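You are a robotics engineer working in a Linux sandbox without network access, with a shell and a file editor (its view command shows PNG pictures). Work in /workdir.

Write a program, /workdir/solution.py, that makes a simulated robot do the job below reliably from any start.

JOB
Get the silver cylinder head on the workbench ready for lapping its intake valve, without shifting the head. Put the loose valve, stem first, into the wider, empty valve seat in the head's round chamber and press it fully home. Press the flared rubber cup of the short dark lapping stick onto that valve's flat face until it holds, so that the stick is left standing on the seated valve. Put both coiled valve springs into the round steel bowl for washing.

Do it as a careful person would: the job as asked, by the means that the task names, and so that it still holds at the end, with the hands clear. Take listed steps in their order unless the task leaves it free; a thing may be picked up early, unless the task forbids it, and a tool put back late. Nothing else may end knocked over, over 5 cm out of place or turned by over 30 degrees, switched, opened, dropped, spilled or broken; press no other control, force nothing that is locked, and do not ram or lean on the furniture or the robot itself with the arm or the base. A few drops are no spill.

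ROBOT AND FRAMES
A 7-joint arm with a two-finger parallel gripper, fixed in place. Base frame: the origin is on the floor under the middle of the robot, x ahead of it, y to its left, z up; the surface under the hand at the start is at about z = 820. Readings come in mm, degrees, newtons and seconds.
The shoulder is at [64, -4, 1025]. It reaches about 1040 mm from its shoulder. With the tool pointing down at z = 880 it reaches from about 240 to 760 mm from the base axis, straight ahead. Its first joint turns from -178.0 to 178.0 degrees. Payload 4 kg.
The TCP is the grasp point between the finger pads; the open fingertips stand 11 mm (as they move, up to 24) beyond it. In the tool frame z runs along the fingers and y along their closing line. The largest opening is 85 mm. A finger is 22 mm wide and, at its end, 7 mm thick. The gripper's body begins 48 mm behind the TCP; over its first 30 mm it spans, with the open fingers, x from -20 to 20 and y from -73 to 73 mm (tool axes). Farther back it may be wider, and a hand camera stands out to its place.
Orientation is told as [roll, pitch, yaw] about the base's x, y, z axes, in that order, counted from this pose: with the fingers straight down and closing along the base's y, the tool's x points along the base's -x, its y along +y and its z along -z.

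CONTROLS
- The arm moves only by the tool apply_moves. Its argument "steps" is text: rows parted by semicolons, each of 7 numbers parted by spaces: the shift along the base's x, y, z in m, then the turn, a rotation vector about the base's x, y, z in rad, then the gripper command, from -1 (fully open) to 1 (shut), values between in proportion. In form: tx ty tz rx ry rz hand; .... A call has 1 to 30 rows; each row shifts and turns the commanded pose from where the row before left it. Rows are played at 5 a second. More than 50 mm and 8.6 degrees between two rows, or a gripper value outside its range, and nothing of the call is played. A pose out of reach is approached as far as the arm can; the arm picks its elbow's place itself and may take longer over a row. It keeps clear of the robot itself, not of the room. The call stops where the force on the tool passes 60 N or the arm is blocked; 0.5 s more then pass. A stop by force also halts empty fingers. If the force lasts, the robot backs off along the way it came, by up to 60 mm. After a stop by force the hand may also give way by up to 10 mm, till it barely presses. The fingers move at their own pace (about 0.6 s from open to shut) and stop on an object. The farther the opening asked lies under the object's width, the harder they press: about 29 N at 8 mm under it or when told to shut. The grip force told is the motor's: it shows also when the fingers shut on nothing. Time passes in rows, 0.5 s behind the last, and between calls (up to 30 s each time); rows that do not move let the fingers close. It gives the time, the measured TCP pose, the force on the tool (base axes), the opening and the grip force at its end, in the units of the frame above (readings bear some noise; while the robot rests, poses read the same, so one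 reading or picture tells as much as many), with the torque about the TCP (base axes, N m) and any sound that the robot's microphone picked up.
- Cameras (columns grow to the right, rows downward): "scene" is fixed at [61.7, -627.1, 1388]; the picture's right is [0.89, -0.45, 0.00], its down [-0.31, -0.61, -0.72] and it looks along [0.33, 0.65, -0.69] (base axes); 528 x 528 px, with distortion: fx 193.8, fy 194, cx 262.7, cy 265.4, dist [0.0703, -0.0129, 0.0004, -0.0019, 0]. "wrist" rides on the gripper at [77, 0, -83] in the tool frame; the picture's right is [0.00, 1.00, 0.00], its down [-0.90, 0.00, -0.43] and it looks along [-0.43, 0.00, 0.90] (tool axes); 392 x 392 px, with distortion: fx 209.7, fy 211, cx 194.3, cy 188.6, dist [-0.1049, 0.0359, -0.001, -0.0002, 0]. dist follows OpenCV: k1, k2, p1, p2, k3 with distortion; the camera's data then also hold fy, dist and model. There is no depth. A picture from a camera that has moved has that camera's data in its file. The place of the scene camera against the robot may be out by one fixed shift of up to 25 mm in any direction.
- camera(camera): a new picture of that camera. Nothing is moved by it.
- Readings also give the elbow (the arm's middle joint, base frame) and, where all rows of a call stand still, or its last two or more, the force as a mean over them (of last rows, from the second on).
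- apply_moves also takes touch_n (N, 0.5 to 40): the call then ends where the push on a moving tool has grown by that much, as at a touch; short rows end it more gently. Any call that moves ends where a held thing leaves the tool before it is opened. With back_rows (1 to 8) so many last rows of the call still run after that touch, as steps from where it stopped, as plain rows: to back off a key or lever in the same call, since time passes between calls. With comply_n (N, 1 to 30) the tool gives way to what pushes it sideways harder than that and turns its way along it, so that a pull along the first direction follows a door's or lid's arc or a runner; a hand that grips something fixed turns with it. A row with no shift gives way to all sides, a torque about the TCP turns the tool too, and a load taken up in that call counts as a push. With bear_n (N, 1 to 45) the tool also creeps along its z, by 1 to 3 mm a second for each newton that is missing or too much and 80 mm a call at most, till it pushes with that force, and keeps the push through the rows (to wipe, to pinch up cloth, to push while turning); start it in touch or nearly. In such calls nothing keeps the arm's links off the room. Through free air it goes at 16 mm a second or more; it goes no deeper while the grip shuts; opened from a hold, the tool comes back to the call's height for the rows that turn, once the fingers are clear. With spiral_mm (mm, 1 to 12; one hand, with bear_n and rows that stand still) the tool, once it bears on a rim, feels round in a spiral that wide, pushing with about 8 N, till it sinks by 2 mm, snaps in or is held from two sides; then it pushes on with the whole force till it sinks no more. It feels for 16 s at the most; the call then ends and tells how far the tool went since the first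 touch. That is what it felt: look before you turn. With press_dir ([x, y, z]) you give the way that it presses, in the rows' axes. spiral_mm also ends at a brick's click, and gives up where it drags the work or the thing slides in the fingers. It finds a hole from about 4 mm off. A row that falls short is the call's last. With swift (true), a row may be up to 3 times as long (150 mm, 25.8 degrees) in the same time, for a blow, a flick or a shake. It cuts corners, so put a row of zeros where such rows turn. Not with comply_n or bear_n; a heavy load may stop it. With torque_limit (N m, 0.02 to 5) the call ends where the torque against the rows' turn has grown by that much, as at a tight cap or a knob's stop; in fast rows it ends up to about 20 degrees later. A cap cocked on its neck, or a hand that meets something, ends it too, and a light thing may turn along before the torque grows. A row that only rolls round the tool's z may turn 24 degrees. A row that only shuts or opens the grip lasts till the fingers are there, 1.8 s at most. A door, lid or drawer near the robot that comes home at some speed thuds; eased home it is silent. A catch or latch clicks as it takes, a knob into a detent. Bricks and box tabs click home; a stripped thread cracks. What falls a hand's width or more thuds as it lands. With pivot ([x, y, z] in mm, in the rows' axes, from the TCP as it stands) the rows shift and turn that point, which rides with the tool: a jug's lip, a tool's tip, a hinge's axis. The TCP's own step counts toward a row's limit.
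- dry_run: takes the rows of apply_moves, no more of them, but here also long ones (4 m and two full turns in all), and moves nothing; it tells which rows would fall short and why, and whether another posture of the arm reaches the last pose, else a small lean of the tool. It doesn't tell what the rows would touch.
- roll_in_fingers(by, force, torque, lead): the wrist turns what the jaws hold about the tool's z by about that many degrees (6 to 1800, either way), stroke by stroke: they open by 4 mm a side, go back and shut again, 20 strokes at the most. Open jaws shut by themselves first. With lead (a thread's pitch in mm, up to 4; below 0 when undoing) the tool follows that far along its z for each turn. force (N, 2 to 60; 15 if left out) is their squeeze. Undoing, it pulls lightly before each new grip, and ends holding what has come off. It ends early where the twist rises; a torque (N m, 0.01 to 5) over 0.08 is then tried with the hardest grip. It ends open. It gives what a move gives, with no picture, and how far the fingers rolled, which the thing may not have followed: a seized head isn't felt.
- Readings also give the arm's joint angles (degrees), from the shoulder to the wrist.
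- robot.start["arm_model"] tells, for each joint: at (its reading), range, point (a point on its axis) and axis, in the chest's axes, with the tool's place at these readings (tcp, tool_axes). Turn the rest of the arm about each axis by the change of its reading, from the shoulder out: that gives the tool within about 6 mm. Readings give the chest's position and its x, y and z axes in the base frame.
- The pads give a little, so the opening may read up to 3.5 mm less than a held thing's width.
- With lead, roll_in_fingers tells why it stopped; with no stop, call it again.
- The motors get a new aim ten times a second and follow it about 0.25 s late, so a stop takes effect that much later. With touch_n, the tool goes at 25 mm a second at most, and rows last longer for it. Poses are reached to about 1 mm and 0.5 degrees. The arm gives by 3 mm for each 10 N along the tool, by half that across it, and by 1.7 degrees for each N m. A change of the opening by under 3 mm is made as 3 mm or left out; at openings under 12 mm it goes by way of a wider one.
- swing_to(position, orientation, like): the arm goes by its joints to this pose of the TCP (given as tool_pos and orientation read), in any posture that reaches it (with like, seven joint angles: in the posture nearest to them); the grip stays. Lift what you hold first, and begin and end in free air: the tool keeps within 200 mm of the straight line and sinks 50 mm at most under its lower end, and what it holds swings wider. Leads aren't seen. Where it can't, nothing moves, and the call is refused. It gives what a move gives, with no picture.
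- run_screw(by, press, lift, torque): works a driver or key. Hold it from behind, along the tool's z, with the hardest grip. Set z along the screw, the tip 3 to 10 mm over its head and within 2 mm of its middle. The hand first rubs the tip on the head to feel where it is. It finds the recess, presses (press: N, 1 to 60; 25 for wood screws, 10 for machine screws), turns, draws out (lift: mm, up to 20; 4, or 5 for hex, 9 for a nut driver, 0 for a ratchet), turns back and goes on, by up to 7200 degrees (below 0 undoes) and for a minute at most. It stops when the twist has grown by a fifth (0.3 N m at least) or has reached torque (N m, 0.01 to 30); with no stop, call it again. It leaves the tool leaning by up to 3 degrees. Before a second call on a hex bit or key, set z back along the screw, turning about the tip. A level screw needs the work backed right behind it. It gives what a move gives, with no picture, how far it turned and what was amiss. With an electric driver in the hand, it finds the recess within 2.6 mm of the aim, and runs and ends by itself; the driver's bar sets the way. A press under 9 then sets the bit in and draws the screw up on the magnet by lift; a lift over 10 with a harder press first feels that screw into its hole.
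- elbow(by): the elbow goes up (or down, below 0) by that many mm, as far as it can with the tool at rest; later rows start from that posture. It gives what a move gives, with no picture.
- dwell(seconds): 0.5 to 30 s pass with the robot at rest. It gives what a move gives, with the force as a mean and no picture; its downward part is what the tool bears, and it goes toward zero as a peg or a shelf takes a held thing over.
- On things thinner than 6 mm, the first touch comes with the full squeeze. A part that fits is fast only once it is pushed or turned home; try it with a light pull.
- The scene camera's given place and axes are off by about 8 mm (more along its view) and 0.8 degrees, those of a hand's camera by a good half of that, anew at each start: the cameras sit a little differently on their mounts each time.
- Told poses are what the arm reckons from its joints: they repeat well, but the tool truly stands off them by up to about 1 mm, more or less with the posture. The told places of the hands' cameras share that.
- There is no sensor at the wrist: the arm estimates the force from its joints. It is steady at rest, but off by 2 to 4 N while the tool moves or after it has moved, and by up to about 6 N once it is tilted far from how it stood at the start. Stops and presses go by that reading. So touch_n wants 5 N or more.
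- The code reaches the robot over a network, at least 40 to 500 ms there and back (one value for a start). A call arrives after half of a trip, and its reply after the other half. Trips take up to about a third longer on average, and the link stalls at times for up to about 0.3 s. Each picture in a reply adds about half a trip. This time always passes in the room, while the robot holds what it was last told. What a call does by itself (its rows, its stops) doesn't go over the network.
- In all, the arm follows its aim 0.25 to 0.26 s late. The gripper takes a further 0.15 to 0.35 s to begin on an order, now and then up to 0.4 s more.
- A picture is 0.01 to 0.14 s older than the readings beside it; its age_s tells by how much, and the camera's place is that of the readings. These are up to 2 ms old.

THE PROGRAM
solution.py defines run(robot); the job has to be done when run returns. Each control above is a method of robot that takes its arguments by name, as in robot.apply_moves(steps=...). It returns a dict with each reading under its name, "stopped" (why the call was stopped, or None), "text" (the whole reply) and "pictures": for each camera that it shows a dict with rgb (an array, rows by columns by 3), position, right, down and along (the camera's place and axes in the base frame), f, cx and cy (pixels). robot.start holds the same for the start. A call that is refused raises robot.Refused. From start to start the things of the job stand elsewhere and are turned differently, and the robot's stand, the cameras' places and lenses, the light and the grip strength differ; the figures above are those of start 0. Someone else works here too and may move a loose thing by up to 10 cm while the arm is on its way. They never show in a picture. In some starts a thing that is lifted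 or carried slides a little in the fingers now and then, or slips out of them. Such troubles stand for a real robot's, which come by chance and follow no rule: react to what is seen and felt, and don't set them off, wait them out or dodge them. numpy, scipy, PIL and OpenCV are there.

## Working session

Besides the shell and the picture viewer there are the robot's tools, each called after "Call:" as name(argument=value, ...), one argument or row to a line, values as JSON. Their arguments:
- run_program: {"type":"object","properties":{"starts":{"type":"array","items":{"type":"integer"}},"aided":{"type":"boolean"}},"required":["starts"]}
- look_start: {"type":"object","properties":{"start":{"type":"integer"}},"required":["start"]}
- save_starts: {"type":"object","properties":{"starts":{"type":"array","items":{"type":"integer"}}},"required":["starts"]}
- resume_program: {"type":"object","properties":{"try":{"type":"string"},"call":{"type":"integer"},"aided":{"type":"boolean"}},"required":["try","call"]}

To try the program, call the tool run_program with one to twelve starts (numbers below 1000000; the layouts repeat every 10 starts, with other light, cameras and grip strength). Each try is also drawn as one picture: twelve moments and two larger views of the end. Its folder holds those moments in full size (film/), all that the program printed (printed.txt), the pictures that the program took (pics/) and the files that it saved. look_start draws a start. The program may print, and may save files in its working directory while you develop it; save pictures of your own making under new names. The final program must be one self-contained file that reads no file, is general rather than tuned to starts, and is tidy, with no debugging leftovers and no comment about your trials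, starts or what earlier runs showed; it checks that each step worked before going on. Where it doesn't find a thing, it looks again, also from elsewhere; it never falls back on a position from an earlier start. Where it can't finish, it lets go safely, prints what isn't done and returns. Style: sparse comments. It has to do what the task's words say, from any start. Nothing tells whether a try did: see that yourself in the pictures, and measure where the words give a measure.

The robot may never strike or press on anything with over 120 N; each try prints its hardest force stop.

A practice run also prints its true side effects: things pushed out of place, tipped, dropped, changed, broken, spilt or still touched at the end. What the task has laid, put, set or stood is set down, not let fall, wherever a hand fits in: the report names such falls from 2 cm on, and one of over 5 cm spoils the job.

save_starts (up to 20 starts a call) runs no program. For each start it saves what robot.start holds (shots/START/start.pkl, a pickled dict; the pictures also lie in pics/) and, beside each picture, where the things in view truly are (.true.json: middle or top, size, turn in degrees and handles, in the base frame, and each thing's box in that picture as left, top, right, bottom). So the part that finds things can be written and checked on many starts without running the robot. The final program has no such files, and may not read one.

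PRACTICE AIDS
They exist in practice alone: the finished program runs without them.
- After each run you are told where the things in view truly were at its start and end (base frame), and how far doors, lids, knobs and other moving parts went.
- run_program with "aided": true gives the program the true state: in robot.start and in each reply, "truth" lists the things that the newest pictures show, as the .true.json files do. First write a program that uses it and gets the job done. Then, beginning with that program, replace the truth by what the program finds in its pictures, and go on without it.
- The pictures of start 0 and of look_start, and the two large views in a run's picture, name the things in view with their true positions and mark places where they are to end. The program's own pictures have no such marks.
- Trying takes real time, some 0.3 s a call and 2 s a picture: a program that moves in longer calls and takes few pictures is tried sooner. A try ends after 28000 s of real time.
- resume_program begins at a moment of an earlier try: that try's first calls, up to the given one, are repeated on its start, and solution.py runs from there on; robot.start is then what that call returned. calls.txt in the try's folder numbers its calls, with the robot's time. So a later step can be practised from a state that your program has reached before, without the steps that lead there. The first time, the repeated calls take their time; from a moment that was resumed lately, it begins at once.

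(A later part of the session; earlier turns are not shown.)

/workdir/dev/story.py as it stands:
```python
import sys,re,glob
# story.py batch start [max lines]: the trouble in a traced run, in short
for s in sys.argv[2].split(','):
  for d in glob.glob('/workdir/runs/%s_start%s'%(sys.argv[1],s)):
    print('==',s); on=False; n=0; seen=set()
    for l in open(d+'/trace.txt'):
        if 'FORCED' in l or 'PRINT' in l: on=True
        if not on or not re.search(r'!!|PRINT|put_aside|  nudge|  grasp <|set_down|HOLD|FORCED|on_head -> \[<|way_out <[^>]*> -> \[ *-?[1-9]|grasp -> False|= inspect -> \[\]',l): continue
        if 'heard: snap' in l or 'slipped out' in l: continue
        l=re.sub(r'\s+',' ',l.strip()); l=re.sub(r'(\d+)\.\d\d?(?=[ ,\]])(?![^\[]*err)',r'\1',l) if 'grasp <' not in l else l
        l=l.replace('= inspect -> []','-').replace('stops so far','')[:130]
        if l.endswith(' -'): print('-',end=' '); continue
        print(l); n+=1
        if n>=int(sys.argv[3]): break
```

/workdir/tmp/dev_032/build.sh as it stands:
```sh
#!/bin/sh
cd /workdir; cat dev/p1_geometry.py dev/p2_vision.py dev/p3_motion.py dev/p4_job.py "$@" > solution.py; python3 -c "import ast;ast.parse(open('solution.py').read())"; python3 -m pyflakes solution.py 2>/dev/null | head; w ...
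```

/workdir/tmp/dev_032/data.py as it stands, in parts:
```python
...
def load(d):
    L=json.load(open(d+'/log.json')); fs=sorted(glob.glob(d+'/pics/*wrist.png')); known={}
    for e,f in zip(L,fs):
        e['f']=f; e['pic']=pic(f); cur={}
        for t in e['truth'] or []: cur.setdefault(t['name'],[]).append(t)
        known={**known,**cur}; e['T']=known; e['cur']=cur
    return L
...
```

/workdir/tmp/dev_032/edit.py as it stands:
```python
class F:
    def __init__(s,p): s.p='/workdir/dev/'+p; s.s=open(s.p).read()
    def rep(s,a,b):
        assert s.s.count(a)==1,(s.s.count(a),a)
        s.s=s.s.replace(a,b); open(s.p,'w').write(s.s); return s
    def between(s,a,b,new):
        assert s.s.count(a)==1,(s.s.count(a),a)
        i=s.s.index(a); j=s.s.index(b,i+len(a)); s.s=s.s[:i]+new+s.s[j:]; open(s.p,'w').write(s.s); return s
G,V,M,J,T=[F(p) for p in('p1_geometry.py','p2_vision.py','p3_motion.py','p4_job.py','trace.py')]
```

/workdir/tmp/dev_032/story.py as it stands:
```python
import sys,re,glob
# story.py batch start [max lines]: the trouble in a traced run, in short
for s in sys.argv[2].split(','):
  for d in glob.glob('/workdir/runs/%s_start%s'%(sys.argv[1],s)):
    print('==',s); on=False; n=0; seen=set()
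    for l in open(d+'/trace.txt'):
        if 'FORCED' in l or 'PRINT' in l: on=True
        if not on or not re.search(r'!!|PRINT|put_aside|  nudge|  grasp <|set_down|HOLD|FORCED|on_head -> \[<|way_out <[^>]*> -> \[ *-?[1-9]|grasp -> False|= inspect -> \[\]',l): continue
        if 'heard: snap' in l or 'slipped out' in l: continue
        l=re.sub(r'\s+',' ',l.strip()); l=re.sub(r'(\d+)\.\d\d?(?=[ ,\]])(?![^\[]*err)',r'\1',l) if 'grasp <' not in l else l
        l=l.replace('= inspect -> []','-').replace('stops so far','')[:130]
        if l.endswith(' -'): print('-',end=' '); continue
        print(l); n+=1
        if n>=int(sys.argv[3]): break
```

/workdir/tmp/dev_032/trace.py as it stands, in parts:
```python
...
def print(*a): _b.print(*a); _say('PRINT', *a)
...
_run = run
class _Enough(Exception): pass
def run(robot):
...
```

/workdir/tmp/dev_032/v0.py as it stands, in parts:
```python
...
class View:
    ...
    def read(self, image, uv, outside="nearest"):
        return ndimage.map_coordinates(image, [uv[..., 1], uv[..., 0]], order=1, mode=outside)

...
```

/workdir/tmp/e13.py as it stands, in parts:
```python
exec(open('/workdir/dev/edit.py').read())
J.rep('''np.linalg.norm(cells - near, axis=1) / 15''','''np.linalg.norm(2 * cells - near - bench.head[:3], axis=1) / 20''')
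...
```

Call:
run_program(
  starts=[250,251,252,253,254,255,256,257,258,259,261,263],
  aided=true,
)

```text
start 250: the program ran to its end; ended at 413 s after 252 calls; force stops 0; side effects: none; picture: runs/033_start250/film.png
truly, at the start (base frame, mm): intake valve middle [571.0, -403.0, 827.0], turned 105.0 degrees; valve spring middle [390.0, -620.0, 840.0], turned 90.0 degrees; steel wash bowl middle [309.0, -171.0, 850.0], turned -26.0 degrees; valve spring middle [378.0, -585.0, 840.0], turned 130.0 degrees; exhaust valve middle [523.0, -217.0, 867.0], turned -180.0 degrees; cylinder head middle [534.0, -235.0, 865.0], turned -180.0 degrees; spring retainer middle [390.0, -500.0, 826.0], turned 90.0 degrees; spring retainer middle [420.0, -530.0, 826.0], turned 90.0 degrees; oil can middle [280.0, 50.0, 913.0], turned -110.0 degrees; steel valve tray middle [400.0, -560.0, 842.0], turned 96.0 degrees; tube cap middle [628.0, -109.0, 830.0], turned 115.0 degrees; valve paste tube middle [620.0, -80.0, 829.0], turned 115.0 degrees; wire brush middle [492.0, 9.0, 828.0], turned 70.0 degrees; lapping stick middle [700.0, -380.0, 853.0], turned 90.0 degrees
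truly, at the end (base frame, mm): intake valve middle [523.0, -243.0, 867.0], turned 24.0 degrees; valve spring middle [327.0, -181.0, 842.0], turned 122.0 degrees; steel wash bowl middle [309.0, -171.0, 850.0], turned -26.0 degrees; valve spring middle [292.0, -160.0, 842.0], turned 113.0 degrees; oil can middle [280.0, 50.0, 913.0], turned -110.0 degrees; lapping stick middle [523.0, -243.0, 935.0], turned 94.0 degrees; exhaust valve middle [523.0, -217.0, 867.0], turned -180.0 degrees; cylinder head middle [534.0, -235.0, 865.0], turned -180.0 degrees; wire brush middle [492.0, 9.0, 828.0], turned 70.0 degrees; spring retainer middle [390.0, -500.0, 826.0], turned 90.0 degrees; valve paste tube middle [620.0, -80.0, 829.0], turned 115.0 degrees
All done.
cpu 58 pics 41 elbow 1135.1 roll 142.8

start 251: the program ran to its end; ended at 438 s after 250 calls; force stops 0; side effects: none; picture: runs/033_start251/film.png
truly, at the start (base frame, mm): intake valve middle [688.0, 190.0, 827.0], turned 150.0 degrees; valve spring middle [714.0, -92.0, 840.0], turned 135.0 degrees; steel wash bowl middle [393.0, 21.0, 850.0], turned 74.0 degrees; valve spring middle [681.0, -76.0, 840.0], turned 175.0 degrees; exhaust valve middle [524.0, 287.0, 867.0], turned -135.0 degrees; cylinder head middle [544.0, 282.0, 865.0], turned -135.0 degrees; oil can middle [163.0, 304.0, 913.0], turned -65.0 degrees
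truly, at the end (base frame, mm): intake valve guide top [542.0, 268.0, 834.0], turned -135.0 degrees; valve spring middle [373.0, 22.0, 842.0], turned 148.0 degrees; steel wash bowl middle [393.0, 21.0, 850.0], turned 74.0 degrees; valve spring middle [415.0, 22.0, 842.0], turned -174.0 degrees; spring retainer middle [629.0, -7.0, 826.0], turned 135.0 degrees; lapping stick middle [542.0, 268.0, 935.0], turned 141.0 degrees; oil can middle [163.0, 304.0, 913.0], turned -65.0 degrees; steel valve tray middle [679.0, -42.0, 842.0], turned 141.0 degrees; spring retainer middle [672.0, -7.0, 826.0], turned 135.0 degrees; cylinder head middle [544.0, 282.0, 865.0], turned -135.0 degrees
truly, parts that move: left workbench drawer slides from 0 (shut) to 320 (open) mm: 0 at the start, 0 to 0 on the way, 0 at the end
All done.
cpu 58 pics 41 elbow 1183.0 roll 157.6

start 252: the program ran to its end; ended at 442 s after 248 calls; force stops 0; side effects: none; picture: runs/033_start252/film.png
truly, at the start (base frame, mm): intake valve middle [688.0, 190.0, 827.0], turned 150.0 degrees; valve spring middle [714.0, -92.0, 840.0], turned 135.0 degrees; steel wash bowl middle [395.0, 109.0, 850.0], turned -69.0 degrees; valve spring middle [681.0, -76.0, 840.0], turned 175.0 degrees
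truly, at the end (base frame, mm): intake valve middle [542.0, 268.0, 867.0], turned 80.0 degrees; valve spring middle [377.0, 99.0, 842.0], turned 161.0 degrees; steel wash bowl middle [395.0, 109.0, 850.0], turned -69.0 degrees; valve spring middle [413.0, 120.0, 842.0], turned -159.0 degrees; lapping stick middle [542.0, 268.0, 935.0], turned 141.0 degrees; exhaust valve middle [524.0, 287.0, 867.0], turned -135.0 degrees; cylinder head middle [544.0, 282.0, 865.0], turned -135.0 degrees; oil can middle [162.0, 304.0, 913.0], turned -65.0 degrees; spring retainer middle [629.0, -7.0, 826.0], turned 135.0 degrees; spring retainer middle [672.0, -7.0, 826.0], turned 135.0 degrees; steel valve tray middle [679.0, -42.0, 842.0], turned 141.0 degrees; wire brush middle [341.0, 424.0, 828.0], turned 115.0 degrees
All done.
cpu 58 pics 40 elbow 1174.0 roll 166.1

start 253: the program ran to its end; ended at 467 s after 254 calls; force stops 0; side effects: none; picture: runs/033_start253/film.png
truly, at the start (base frame, mm): intake valve middle [724.0, 225.0, 827.0], turned 150.0 degrees; valve spring middle [750.0, -57.0, 840.0], turned 135.0 degrees; steel wash bowl middle [441.0, 149.0, 850.0], turned -130.0 degrees; valve spring middle [716.0, -40.0, 840.0], turned 175.0 degrees
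truly, at the end (base frame, mm): intake valve middle [577.0, 304.0, 867.0], turned 81.0 degrees; valve spring middle [459.0, 160.0, 842.0], turned 162.0 degrees; steel wash bowl middle [441.0, 149.0, 850.0], turned -130.0 degrees; valve spring middle [422.0, 138.0, 842.0], turned 171.0 degrees; lapping stick middle [577.0, 304.0, 935.0], turned 141.0 degrees; exhaust valve middle [559.0, 322.0, 867.0], turned -135.0 degrees; cylinder head middle [579.0, 317.0, 865.0], turned -135.0 degrees; oil can middle [198.0, 340.0, 913.0], turned -65.0 degrees; spring retainer middle [665.0, 28.0, 826.0], turned 135.0 degrees; spring retainer middle [707.0, 28.0, 826.0], turned 135.0 degrees; steel valve tray middle [714.0, -7.0, 842.0], turned 141.0 degrees; wire brush middle [377.0, 460.0, 828.0], turned 115.0 degrees
All done.
cpu 61 pics 41 elbow 1175.1 roll 170.6

start 254: the program ran to its end; ended at 451 s after 272 calls; force stops 0; side effects: none; picture: runs/033_start254/film.png
truly, at the start (base frame, mm): intake valve middle [571.0, -353.0, 827.0], turned 105.0 degrees; valve spring middle [390.0, -570.0, 840.0], turned 90.0 degrees; steel wash bowl middle [318.0, -165.0, 850.0], turned 111.0 degrees; valve spring middle [378.0, -535.0, 840.0], turned 130.0 degrees; oil can middle [280.0, 100.0, 913.0], turned -110.0 degrees; exhaust valve middle [523.0, -167.0, 867.0], turned -180.0 degrees; wire brush middle [492.0, 59.0, 828.0], turned 70.0 degrees; cylinder head middle [534.0, -185.0, 865.0], turned -180.0 degrees; valve paste tube middle [620.0, -30.0, 829.0], turned 115.0 degrees
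truly, at the end (base frame, mm): intake valve middle [523.0, -193.0, 867.0], turned 28.0 degrees; valve spring middle [336.0, -175.0, 842.0], turned 125.0 degrees; steel wash bowl middle [318.0, -165.0, 850.0], turned 111.0 degrees; valve spring middle [300.0, -154.0, 842.0], turned 124.0 degrees; lapping stick middle [523.0, -193.0, 935.0], turned 96.0 degrees; oil can middle [280.0, 100.0, 913.0], turned -110.0 degrees; exhaust valve middle [523.0, -167.0, 867.0], turned -180.0 degrees; cylinder head middle [534.0, -185.0, 865.0], turned -180.0 degrees; spring retainer middle [390.0, -450.0, 826.0], turned 90.0 degrees; wire brush middle [492.0, 59.0, 828.0], turned 70.0 degrees; spring retainer middle [420.0, -480.0, 826.0], turned 90.0 degrees; steel valve tray middle [400.0, -510.0, 842.0], turned 96.0 degrees; valve paste tube middle [620.0, -30.0, 829.0], turned 115.0 degrees
truly, parts that move: left workbench drawer slides from 0 (shut) to 320 (open) mm: 0 at the start, 0 to 0 on the way, 0 at the end
All done.
cpu 70 pics 44 elbow 1049.0 roll 169.5

start 255: the program ran to its end; ended at 537 s after 319 calls; force stops 0; side effects: none; picture: runs/033_start255/film.png
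truly, at the start (base frame, mm): intake valve middle [571.0, -353.0, 827.0], turned 105.0 degrees; valve spring middle [390.0, -570.0, 840.0], turned 90.0 degrees; steel wash bowl middle [279.0, -233.0, 850.0], turned -128.0 degrees; valve spring middle [378.0, -535.0, 840.0], turned 130.0 degrees; spring retainer middle [390.0, -450.0, 826.0], turned 90.0 degrees; steel valve tray middle [400.0, -510.0, 842.0], turned 96.0 degrees; spring retainer middle [420.0, -480.0, 826.0], turned 90.0 degrees; exhaust valve middle [523.0, -167.0, 867.0], turned -180.0 degrees; cylinder head middle [534.0, -185.0, 865.0], turned -180.0 degrees
truly, at the end (base frame, mm): intake valve middle [523.0, -193.0, 868.0], turned -22.0 degrees; valve spring middle [265.0, -213.0, 842.0], turned 21.0 degrees; steel wash bowl middle [279.0, -233.0, 850.0], turned -128.0 degrees; valve spring middle [289.0, -251.0, 842.0], turned 97.0 degrees; lapping stick middle [523.0, -193.0, 935.0], turned 77.0 degrees; exhaust valve middle [523.0, -167.0, 867.0], turned 180.0 degrees; oil can middle [280.0, 100.0, 913.0], turned -110.0 degrees; spring retainer middle [390.0, -450.0, 826.0], turned 90.0 degrees; cylinder head middle [534.0, -185.0, 865.0], turned -180.0 degrees; spring retainer middle [420.0, -480.0, 826.0], turned 90.0 degrees; steel valve tray middle [400.0, -510.0, 842.0], turned 96.0 degrees
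truly, parts that move: left workbench drawer slides from 0 (shut) to 320 (open) mm: 0 at the start, 0 to 0 on the way, 0 at the end
seat_valve: the valve slipped out of the fingers
All done.
cpu 75 pics 51 elbow 1140.9 roll 164.7

start 256: the program ran to its end; ended at 506 s after 284 calls; force stops 0; side effects: none; picture: runs/033_start256/film.png
truly, at the start (base frame, mm): intake valve middle [571.0, -353.0, 827.0], turned 105.0 degrees; valve spring middle [390.0, -570.0, 840.0], turned 90.0 degrees; steel wash bowl middle [332.0, -169.0, 850.0], turned -172.0 degrees; valve spring middle [378.0, -535.0, 840.0], turned 130.0 degrees; oil can middle [280.0, 100.0, 913.0], turned -110.0 degrees; wire brush middle [492.0, 59.0, 828.0], turned 70.0 degrees; exhaust valve middle [523.0, -167.0, 867.0], turned -180.0 degrees; cylinder head middle [534.0, -185.0, 865.0], turned -180.0 degrees; funnel middle [300.0, 310.0, 882.0], turned 90.0 degrees; valve paste tube middle [620.0, -30.0, 829.0], turned 115.0 degrees
truly, at the end (base frame, mm): intake valve middle [523.0, -193.0, 868.0], turned 30.0 degrees; valve spring middle [314.0, -159.0, 842.0], turned 147.0 degrees; steel wash bowl middle [332.0, -169.0, 850.0], turned -172.0 degrees; valve spring middle [350.0, -180.0, 842.0], turned 113.0 degrees; lapping stick middle [523.0, -193.0, 935.0], turned 96.0 degrees; exhaust valve middle [523.0, -167.0, 867.0], turned 180.0 degrees; cylinder head middle [534.0, -185.0, 865.0], turned -180.0 degrees; oil can middle [280.0, 100.0, 913.0], turned -110.0 degrees; spring retainer middle [390.0, -450.0, 826.0], turned 90.0 degrees; spring retainer middle [420.0, -480.0, 826.0], turned 90.0 degrees; wire brush middle [492.0, 59.0, 828.0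], turned 70.0 degrees; steel valve tray middle [400.0, -510.0, 842.0], turned 96.0 degrees; valve paste tube middle [620.0, -30.0, 829.0], turned 115.0 degrees
truly, parts that move: left workbench drawer slides from 0 (shut) to 320 (open) mm: 0 at the start, 0 to 0 on the way, 0 at the end
All done.
cpu 68 pics 46 elbow 1066.1 roll 171.9

start 257: the program ran to its end; ended at 422 s after 261 calls; force stops 0; side effects: none; picture: runs/033_start257/film.png
truly, at the start (base frame, mm): intake valve middle [571.0, -403.0, 827.0], turned 105.0 degrees; valve spring middle [390.0, -620.0, 840.0], turned 90.0 degrees; steel wash bowl middle [284.0, -297.0, 850.0], turned 35.0 degrees; valve spring middle [378.0, -585.0, 840.0], turned 130.0 degrees; spring retainer middle [390.0, -500.0, 826.0], turned 90.0 degrees; steel valve tray middle [400.0, -560.0, 842.0], turned 96.0 degrees
truly, at the end (base frame, mm): intake valve middle [523.0, -243.0, 867.0], turned 22.0 degrees; valve spring middle [298.0, -314.0, 842.0], turned 113.0 degrees; steel wash bowl middle [284.0, -297.0, 850.0], turned 35.0 degrees; valve spring middle [275.0, -278.0, 842.0], turned 94.0 degrees; lapping stick middle [523.0, -243.0, 935.0], turned 94.0 degrees; exhaust valve middle [523.0, -217.0, 867.0], turned -180.0 degrees; spring retainer middle [390.0, -500.0, 826.0], turned 90.0 degrees; oil can middle [280.0, 50.0, 913.0], turned -110.0 degrees; cylinder head middle [534.0, -235.0, 865.0], turned -180.0 degrees; spring retainer middle [420.0, -530.0, 826.0], turned 90.0 degrees; steel valve tray middle [400.0, -560.0, 842.0], turned 96.0 degrees
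All done.
cpu 65 pics 41 elbow 1191.0 roll 166.9

start 258: the program ran to its end; ended at 438 s after 258 calls; force stops 0; side effects: none; picture: runs/033_start258/film.png
truly, at the start (base frame, mm): intake valve middle [571.0, -353.0, 827.0], turned 105.0 degrees; valve spring middle [390.0, -570.0, 840.0], turned 90.0 degrees; steel wash bowl middle [335.0, -229.0, 850.0], turned -90.0 degrees; valve spring middle [378.0, -535.0, 840.0], turned 130.0 degrees; oil can middle [280.0, 100.0, 913.0], turned -110.0 degrees; exhaust valve middle [523.0, -167.0, 867.0], turned -180.0 degrees; cylinder head middle [534.0, -185.0, 865.0], turned -180.0 degrees; wire brush middle [492.0, 59.0, 828.0], turned 70.0 degrees; valve paste tube middle [620.0, -30.0, 829.0], turned 115.0 degrees
truly, at the end (base frame, mm): intake valve middle [523.0, -193.0, 867.0], turned 34.0 degrees; valve spring middle [317.0, -219.0, 842.0], turned 110.0 degrees; steel wash bowl middle [335.0, -229.0, 850.0], turned -90.0 degrees; valve spring middle [353.0, -238.0, 842.0], turned -180.0 degrees; lapping stick middle [523.0, -193.0, 935.0], turned 96.0 degrees; exhaust valve middle [523.0, -167.0, 867.0], turned -180.0 degrees; cylinder head middle [534.0, -185.0, 865.0], turned -180.0 degrees; spring retainer middle [390.0, -450.0, 826.0], turned 90.0 degrees; oil can middle [280.0, 100.0, 913.0], turned -110.0 degrees; spring retainer middle [420.0, -480.0, 826.0], turned 90.0 degrees; steel valve tray middle [400.0, -510.0, 842.0], turned 96.0 degrees; wire brush middle [492.0, 59.0, 828.0], turned 70.0 degrees
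truly, parts that move: left workbench drawer slides from 0 (shut) to 320 (open) mm: 0 at the start, 0 to 0 on the way, 0 at the end
All done.
cpu 62 pics 41 elbow 1112.9 roll 148.7

start 259: the program ran to its end; ended at 578 s after 337 calls; force stops 0; side effects: none; picture: runs/033_start259/film.png
truly, at the start (base frame, mm): intake valve middle [688.0, 190.0, 827.0], turned 150.0 degrees; valve spring middle [714.0, -92.0, 840.0], turned 135.0 degrees; steel wash bowl middle [298.0, 114.0, 850.0], turned -72.0 degrees; valve spring middle [681.0, -76.0, 840.0], turned 175.0 degrees; spring retainer middle [629.0, -7.0, 826.0], turned 135.0 degrees
truly, at the end (base frame, mm): intake valve middle [542.0, 269.0, 867.0], turned 77.0 degrees; intake valve guide top [542.0, 268.0, 834.0], turned -135.0 degrees; valve spring middle [280.0, 124.0, 842.0], turned 139.0 degrees; steel wash bowl middle [298.0, 114.0, 850.0], turned -72.0 degrees; valve spring middle [317.0, 124.0, 842.0], turned -151.0 degrees; oil can middle [163.0, 304.0, 913.0], turned -65.0 degrees; lapping stick middle [542.0, 268.0, 935.0], turned 166.0 degrees; exhaust valve middle [524.0, 287.0, 867.0], turned -135.0 degrees; cylinder head middle [544.0, 282.0, 865.0], turned -135.0 degrees; spring retainer middle [629.0, -7.0, 826.0], turned 135.0 degrees; wire brush middle [341.0, 424.0, 828.0], turned 115.0 degrees
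stand_stick: the stick slipped out of the fingers
stand_stick: the stick slipped out of the fingers
All done.
cpu 65 pics 51 elbow 1189.0 roll 161.2

start 261: the program ran to its end; ended at 493 s after 277 calls; force stops 0; side effects: none; picture: runs/033_start261/film.png
truly, at the start (base frame, mm): intake valve middle [688.0, 190.0, 827.0], turned 150.0 degrees; valve spring middle [714.0, -92.0, 840.0], turned 135.0 degrees; steel wash bowl middle [393.0, 21.0, 850.0], turned 74.0 degrees; valve spring middle [681.0, -76.0, 840.0], turned 175.0 degrees; oil can middle [163.0, 304.0, 913.0], turned -65.0 degrees; exhaust valve middle [524.0, 287.0, 867.0], turned -135.0 degrees; cylinder head middle [544.0, 282.0, 865.0], turned -135.0 degrees; wire brush middle [341.0, 424.0, 828.0], turned 115.0 degrees
truly, at the end (base frame, mm): valve spring middle [372.0, 21.0, 842.0], turned 129.0 degrees; steel wash bowl middle [393.0, 21.0, 850.0], turned 74.0 degrees; valve spring middle [415.0, 22.0, 842.0], turned -174.0 degrees; spring retainer middle [629.0, -7.0, 826.0], turned 135.0 degrees; lapping stick middle [542.0, 268.0, 935.0], turned 140.0 degrees; oil can middle [163.0, 304.0, 913.0], turned -65.0 degrees; steel valve tray middle [679.0, -42.0, 842.0], turned 141.0 degrees; spring retainer middle [672.0, -7.0, 826.0], turned 135.0 degrees; cylinder head middle [544.0, 282.0, 865.0], turned -135.0 degrees
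truly, parts that move: left workbench drawer slides from 0 (shut) to 320 (open) mm: 0 at the start, 0 to 0 on the way, 0 at the end
All done.
cpu 66 pics 46 elbow 1185.9 roll 164.2

start 263: the program ran to its end; ended at 445 s after 251 calls; force stops 0; side effects: none; picture: runs/033_start263/film.png
truly, at the start (base frame, mm): intake valve middle [724.0, 225.0, 827.0], turned 150.0 degrees; valve spring middle [750.0, -57.0, 840.0], turned 135.0 degrees; steel wash bowl middle [441.0, 149.0, 850.0], turned -130.0 degrees; valve spring middle [716.0, -40.0, 840.0], turned 175.0 degrees; oil can middle [198.0, 340.0, 913.0], turned -65.0 degrees; exhaust valve middle [559.0, 322.0, 867.0], turned -135.0 degrees; wire brush middle [377.0, 460.0, 828.0], turned 115.0 degrees; cylinder head middle [579.0, 317.0, 865.0], turned -135.0 degrees; valve paste tube middle [531.0, 488.0, 829.0], turned 160.0 degrees; funnel middle [64.0, 502.0, 882.0], turned 135.0 degrees
truly, at the end (base frame, mm): intake valve middle [577.0, 304.0, 867.0], turned 77.0 degrees; valve spring middle [423.0, 140.0, 842.0], turned 162.0 degrees; steel wash bowl middle [441.0, 149.0, 850.0], turned -130.0 degrees; valve spring middle [459.0, 161.0, 842.0], turned -159.0 degrees; lapping stick middle [577.0, 304.0, 935.0], turned 142.0 degrees; exhaust valve middle [559.0, 322.0, 867.0], turned -135.0 degrees; cylinder head middle [579.0, 317.0, 865.0], turned -135.0 degrees; spring retainer middle [665.0, 28.0, 826.0], turned 135.0 degrees; oil can middle [198.0, 340.0, 913.0], turned -65.0 degrees; spring retainer middle [707.0, 28.0, 826.0], turned 135.0 degrees; steel valve tray middle [714.0, -7.0, 842.0], turned 141.0 degrees; wire brush middle [377.0, 460.0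, 828.0], turned 115.0 degrees
All done.
cpu 62 pics 41 elbow 1179.0 roll 173.8
```

```bash
cd /workdir; python3 - <<'EOF'
import json,glob
for d in sorted(glob.glob('runs/033_*')):
    L=json.load(open(d+'/log.json')); last={}
    for e in L:
        for t in e['truth'] or []: last[t['name']]=t
    print(d[-3:],{k:(last[k].get('centre'),last[k].get('tilt')) for k in ('intake valve','exhaust valve','lapping stick','cylinder head')})
print(last['intake valve'])
EOF
python3 dev/story.py 033 255,259,261,256,254 14; grep -h "BLOCKED\|!!" runs/033_*/trace.txt | grep -v "heard: snap" | cut -c1-200 | head -20
```

```text
250 {'intake valve': ([523.0, -243.0, 867.0], 0), 'exhaust valve': ([523.0, -217.0, 867.0], 0), 'lapping stick': ([523.0, -243.0, 935.0], 0), 'cylinder head': ([534.0, -235.0, 865.0], 0)}
251 {'intake valve': ([542.0, 268.0, 867.0], 0), 'exhaust valve': ([524.0, 287.0, 867.0], 0), 'lapping stick': ([542.0, 268.0, 935.0], 0), 'cylinder head': ([544.0, 282.0, 865.0], 0)}
252 {'intake valve': ([542.0, 268.0, 867.0], 1), 'exhaust valve': ([524.0, 287.0, 867.0], 0), 'lapping stick': ([542.0, 268.0, 935.0], 1), 'cylinder head': ([544.0, 282.0, 865.0], 0)}
253 {'intake valve': ([577.0, 304.0, 867.0], 0), 'exhaust valve': ([559.0, 322.0, 867.0], 0), 'lapping stick': ([577.0, 304.0, 935.0], 0), 'cylinder head': ([579.0, 317.0, 865.0], 0)}
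254 {'intake valve': ([523.0, -193.0, 867.0], 0), 'exhaust valve': ([523.0, -167.0, 867.0], 0), 'lapping stick': ([523.0, -193.0, 935.0], 0), 'cylinder head': ([534.0, -185.0, 865.0], 0)}
255 {'intake valve': ([523.0, -193.0, 868.0], 1), 'exhaust valve': ([523.0, -167.0, 867.0], 0), 'lapping stick': ([523.0, -193.0, 935.0], 1), 'cylinder head': ([534.0, -185.0, 865.0], 0)}
256 {'intake valve': ([523.0, -193.0, 868.0], 0), 'exhaust valve': ([523.0, -167.0, 867.0], 0), 'lapping stick': ([523.0, -193.0, 935.0], 0), 'cylinder head': ([534.0, -185.0, 865.0], 0)}
257 {'intake valve': ([523.0, -243.0, 867.0], 0), 'exhaust valve': ([523.0, -217.0, 867.0], 0), 'lapping stick': ([523.0, -243.0, 935.0], 0), 'cylinder head': ([534.0, -235.0, 865.0], 0)}
258 {'intake valve': ([523.0, -193.0, 867.0], 1), 'exhaust valve': ([523.0, -167.0, 867.0], 0), 'lapping stick': ([523.0, -193.0, 935.0], 1), 'cylinder head': ([534.0, -185.0, 865.0], 0)}
259 {'intake valve': ([542.0, 269.0, 867.0], 1), 'exhaust valve': ([524.0, 287.0, 867.0], 0), 'lapping stick': ([542.0, 268.0, 935.0], 1), 'cylinder head': ([544.0, 282.0, 865.0], 0)}
261 {'intake valve': ([542.0, 268.0, 867.0], 0), 'exhaust valve': ([524.0, 287.0, 867.0], 0), 'lapping stick': ([542.0, 268.0, 935.0], 0), 'cylinder head': ([544.0, 282.0, 865.0], 0)}
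263 {'intake valve': ([577.0, 304.0, 867.0], 0), 'exhaust valve': ([559.0, 322.0, 867.0], 0), 'lapping stick': ([577.0, 304.0, 935.0], 0), 'cylinder head': ([579.0, 317.0, 865.0], 0)}
{'name': 'intake valve', 'centre': [577.0, 304.0, 867.0], 'size': [25.0, 25.0, 68.0], 'yaw': 77.0, 'tilt': 0, 'foot_top_z': [833.0, 902.0]}
== 255
147.1 grasp <valve/L-8 [ 469.2 -319. 827. -148.6] 0.12 err[-1.8 1. -1. ]>
165 HOLD s 43 False roll 0.00
168 put_aside
176 set_down [ 447 -325 844] R(140,0.3) 19.70
197.3 grasp <valve/L-8 [ 442.2 -319.2 827. -39.5] 0.16 err[0.2 1.8 0. ]>
214 HOLD s 0 True roll 0.00
327.3 grasp <stick/S [ 699.5 -328.5 852.6 0. ] 0.37 err[-0.5 1.5 -0.4]>
343 HOLD s 10 True roll 0.00
410.3 grasp <spring/S [ 390.4 -569.4 839.6 0. ] 0.45 err[ 0.4 0.6 -0.4]>
419 = grasp -> False
431.1 grasp <spring/S [ 378.2 -534.2 839.6 0. ] 0.45 err[ 0.2 0.8 -0.4]>
451 HOLD s 10 True roll 0.00
458 set_down [ 287 -248 861 ] R(132,-12.0) 32.20
490.3 grasp <spring/S [ 436.3 -519.7 839.6 0. ] 0.14 err[ 0.3 0.3 -0.4]>
== 259
247.8 grasp <stick/L2 [ 772.1 326.4 825.3 -137.9] 0.37 err[ 1.1 -2.6 -2.7]>
273 HOLD s 8 False roll 0.00
274 !! [787, 340, 886] [0, 0, 0] 0 [stopped in row 6: the held thing left the tool; the commanded pose is now the measured one]
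296.2 grasp <stick/L2 [ 773.4 327.7 825.3 -138.5] 0.37 err[ 1.4 -2.3 -2.7]>
323 HOLD s 8 False roll 0.00
325 put_aside
335 set_down [540 115 846] R(-166,25.0) 27.10
355.4 grasp <stick/L2 [560.3 120.4 825.3 12.6] 0.26 err[-0.7 -1.6 -1.7]>
371 HOLD s 8 True roll 0.00
447.1 grasp <spring/S [680.7 -77. 837.9 0. ] 0.45 err[-0.3 -1. -2.1]>
482 HOLD s 10 True roll 0.00
489 set_down [314 122 858 ] R(-153,-11.5) 32.70
519.6 grasp <spring/S [713. -95.1 837.9 0. ] 0.45 err[-1. -3.1 -2.1]>
538 HOLD s 10 True roll 0.00
== 261
492 PRINT All done.
492 PRINT cpu 66 pics 46 elbow 1185 roll 164.20
== 256
505 PRINT All done.
505 PRINT cpu 68 pics 46 elbow 1066 roll 171.90
== 254
450 PRINT All done.
450 PRINT cpu 70 pics 44 elbow 1049 roll 169.50
 128.3   !! [530.70, -333.80, 961.80] [1.20, 0.70, 0.50] 0.00 [stopped in row 4: the held thing left the tool; the commanded pose is now the measured one]
 223.7   !! [696.60, 298.30, 986.80] [0.20, 1.30, -0.10] 0.00 [stopped in row 5: the held thing left the tool; the commanded pose is now the measured one]
 274.9    !! [787.20, 340.60, 886.80] [0.60, 0.80, 0.00] 0.00 [stopped in row 6: the held thing left the tool; the commanded pose is now the measured one]
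```

View /workdir/runs/033_start259/film.png

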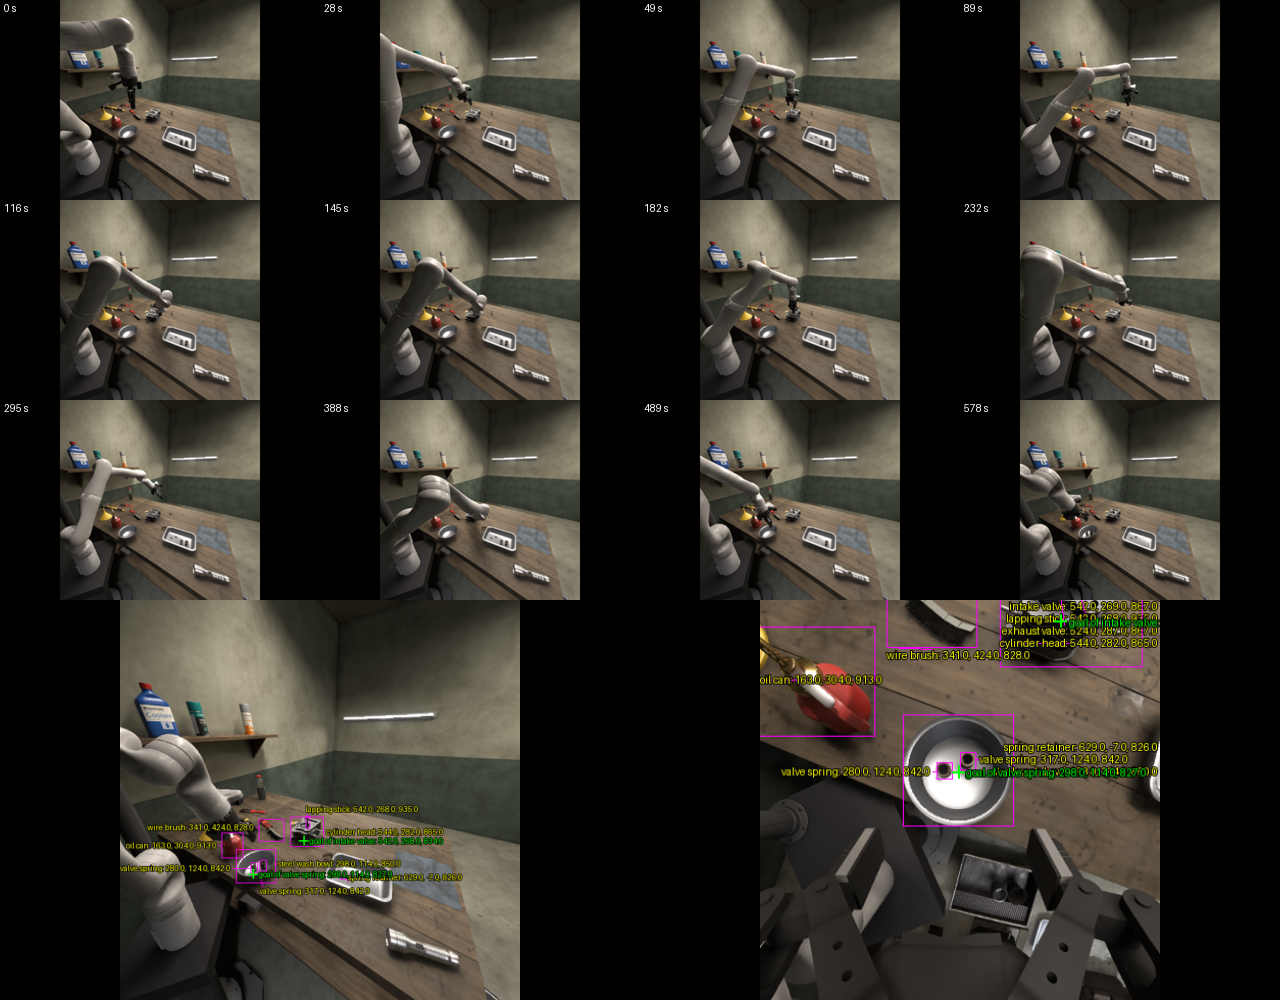

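```bash
cd /workdir; cat dev/force.py; cat dev/digest.py; python3 - <<'EOF'
exec(open('/workdir/dev/edit.py').read())
T.rep("class _Enough(Exception)","class _Enough(BaseException)")
EOF
cp -r dev tmp/dev_033; dev/build.sh dev/trace.py dev/force.py
```

```text
# ======== development: drops made on purpose, to practise the recovery
_DROPS = dict(valve=1, stick=1, spring=1)
_S['limit'] = 150
_play = Arm.play
def _play2(self, rows, **options):
    if 'rng' not in _S: _S['rng'] = np.random.default_rng(int(self.robot.start['pictures']['wrist']['rgb'].astype(np.int64).sum()) + 1); _S['todo'] = dict(_DROPS)
    kind = self.held and self.held.part.kind
    if kind and _S['todo'].get(kind) and not options and np.linalg.norm(np.array(rows)[:, :3], axis=1).sum() > 0.1:
        _S['todo'][kind] -= 1
        n = int(_S['rng'].uniform(0.05, 1) * len(rows))
        hand = [1.0] * n + [0.0] * 3 + [1.0] * 5
        rows = (list(rows[:n]) + [STILL] * 8)
        for i in range(0, len(rows), 30):
            r = self.robot.apply_moves(steps=';'.join(' '.join('%.6f' % v for v in (*a, h)) for a, h in list(zip(rows, hand))[i:i + 30]))
        _say('FORCED DROP', kind, r['tool_pos'])
        self.take(self.robot.dwell(seconds=1))
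        return
    _play(self, rows, **options)
Arm.play = _play2
import sys,glob,re
# one line a run: counts of the things that show trouble
for d in sorted(glob.glob('/workdir/runs/'+sys.argv[1]+'*')):
    t=open(d+'/trace.txt').read(); n=lambda p:len(re.findall(p,t))
    sc=re.findall(r'  grasp <(\w+)/\S+ \[[^\]]*\] (-?[\d.]+)',t); hv=re.findall(r'fit \[V\d+\] <\w+/\S+ \[[^\]]*\] (-?[\d.]+)',t)
    print(d.split('/')[-1][4:],'insp',n(r' inspect \w'),'sweep',n('= sweep'),'unw',n(' unwind '),'peck',n('= sink 10'),'lineup',n(r' line_up \['),'meas',n('= measure'),'bowl',n(r' look_into_bowl\n'),'gF',n('= grasp -> False'),'|',' '.join(k[:2]+s for k,s in sc),'| hover',' '.join(hv),'|',re.search(r'calibrate.*-> (\w+) (\[[^\]]*\])',t)[2])
1608 solution.py
```

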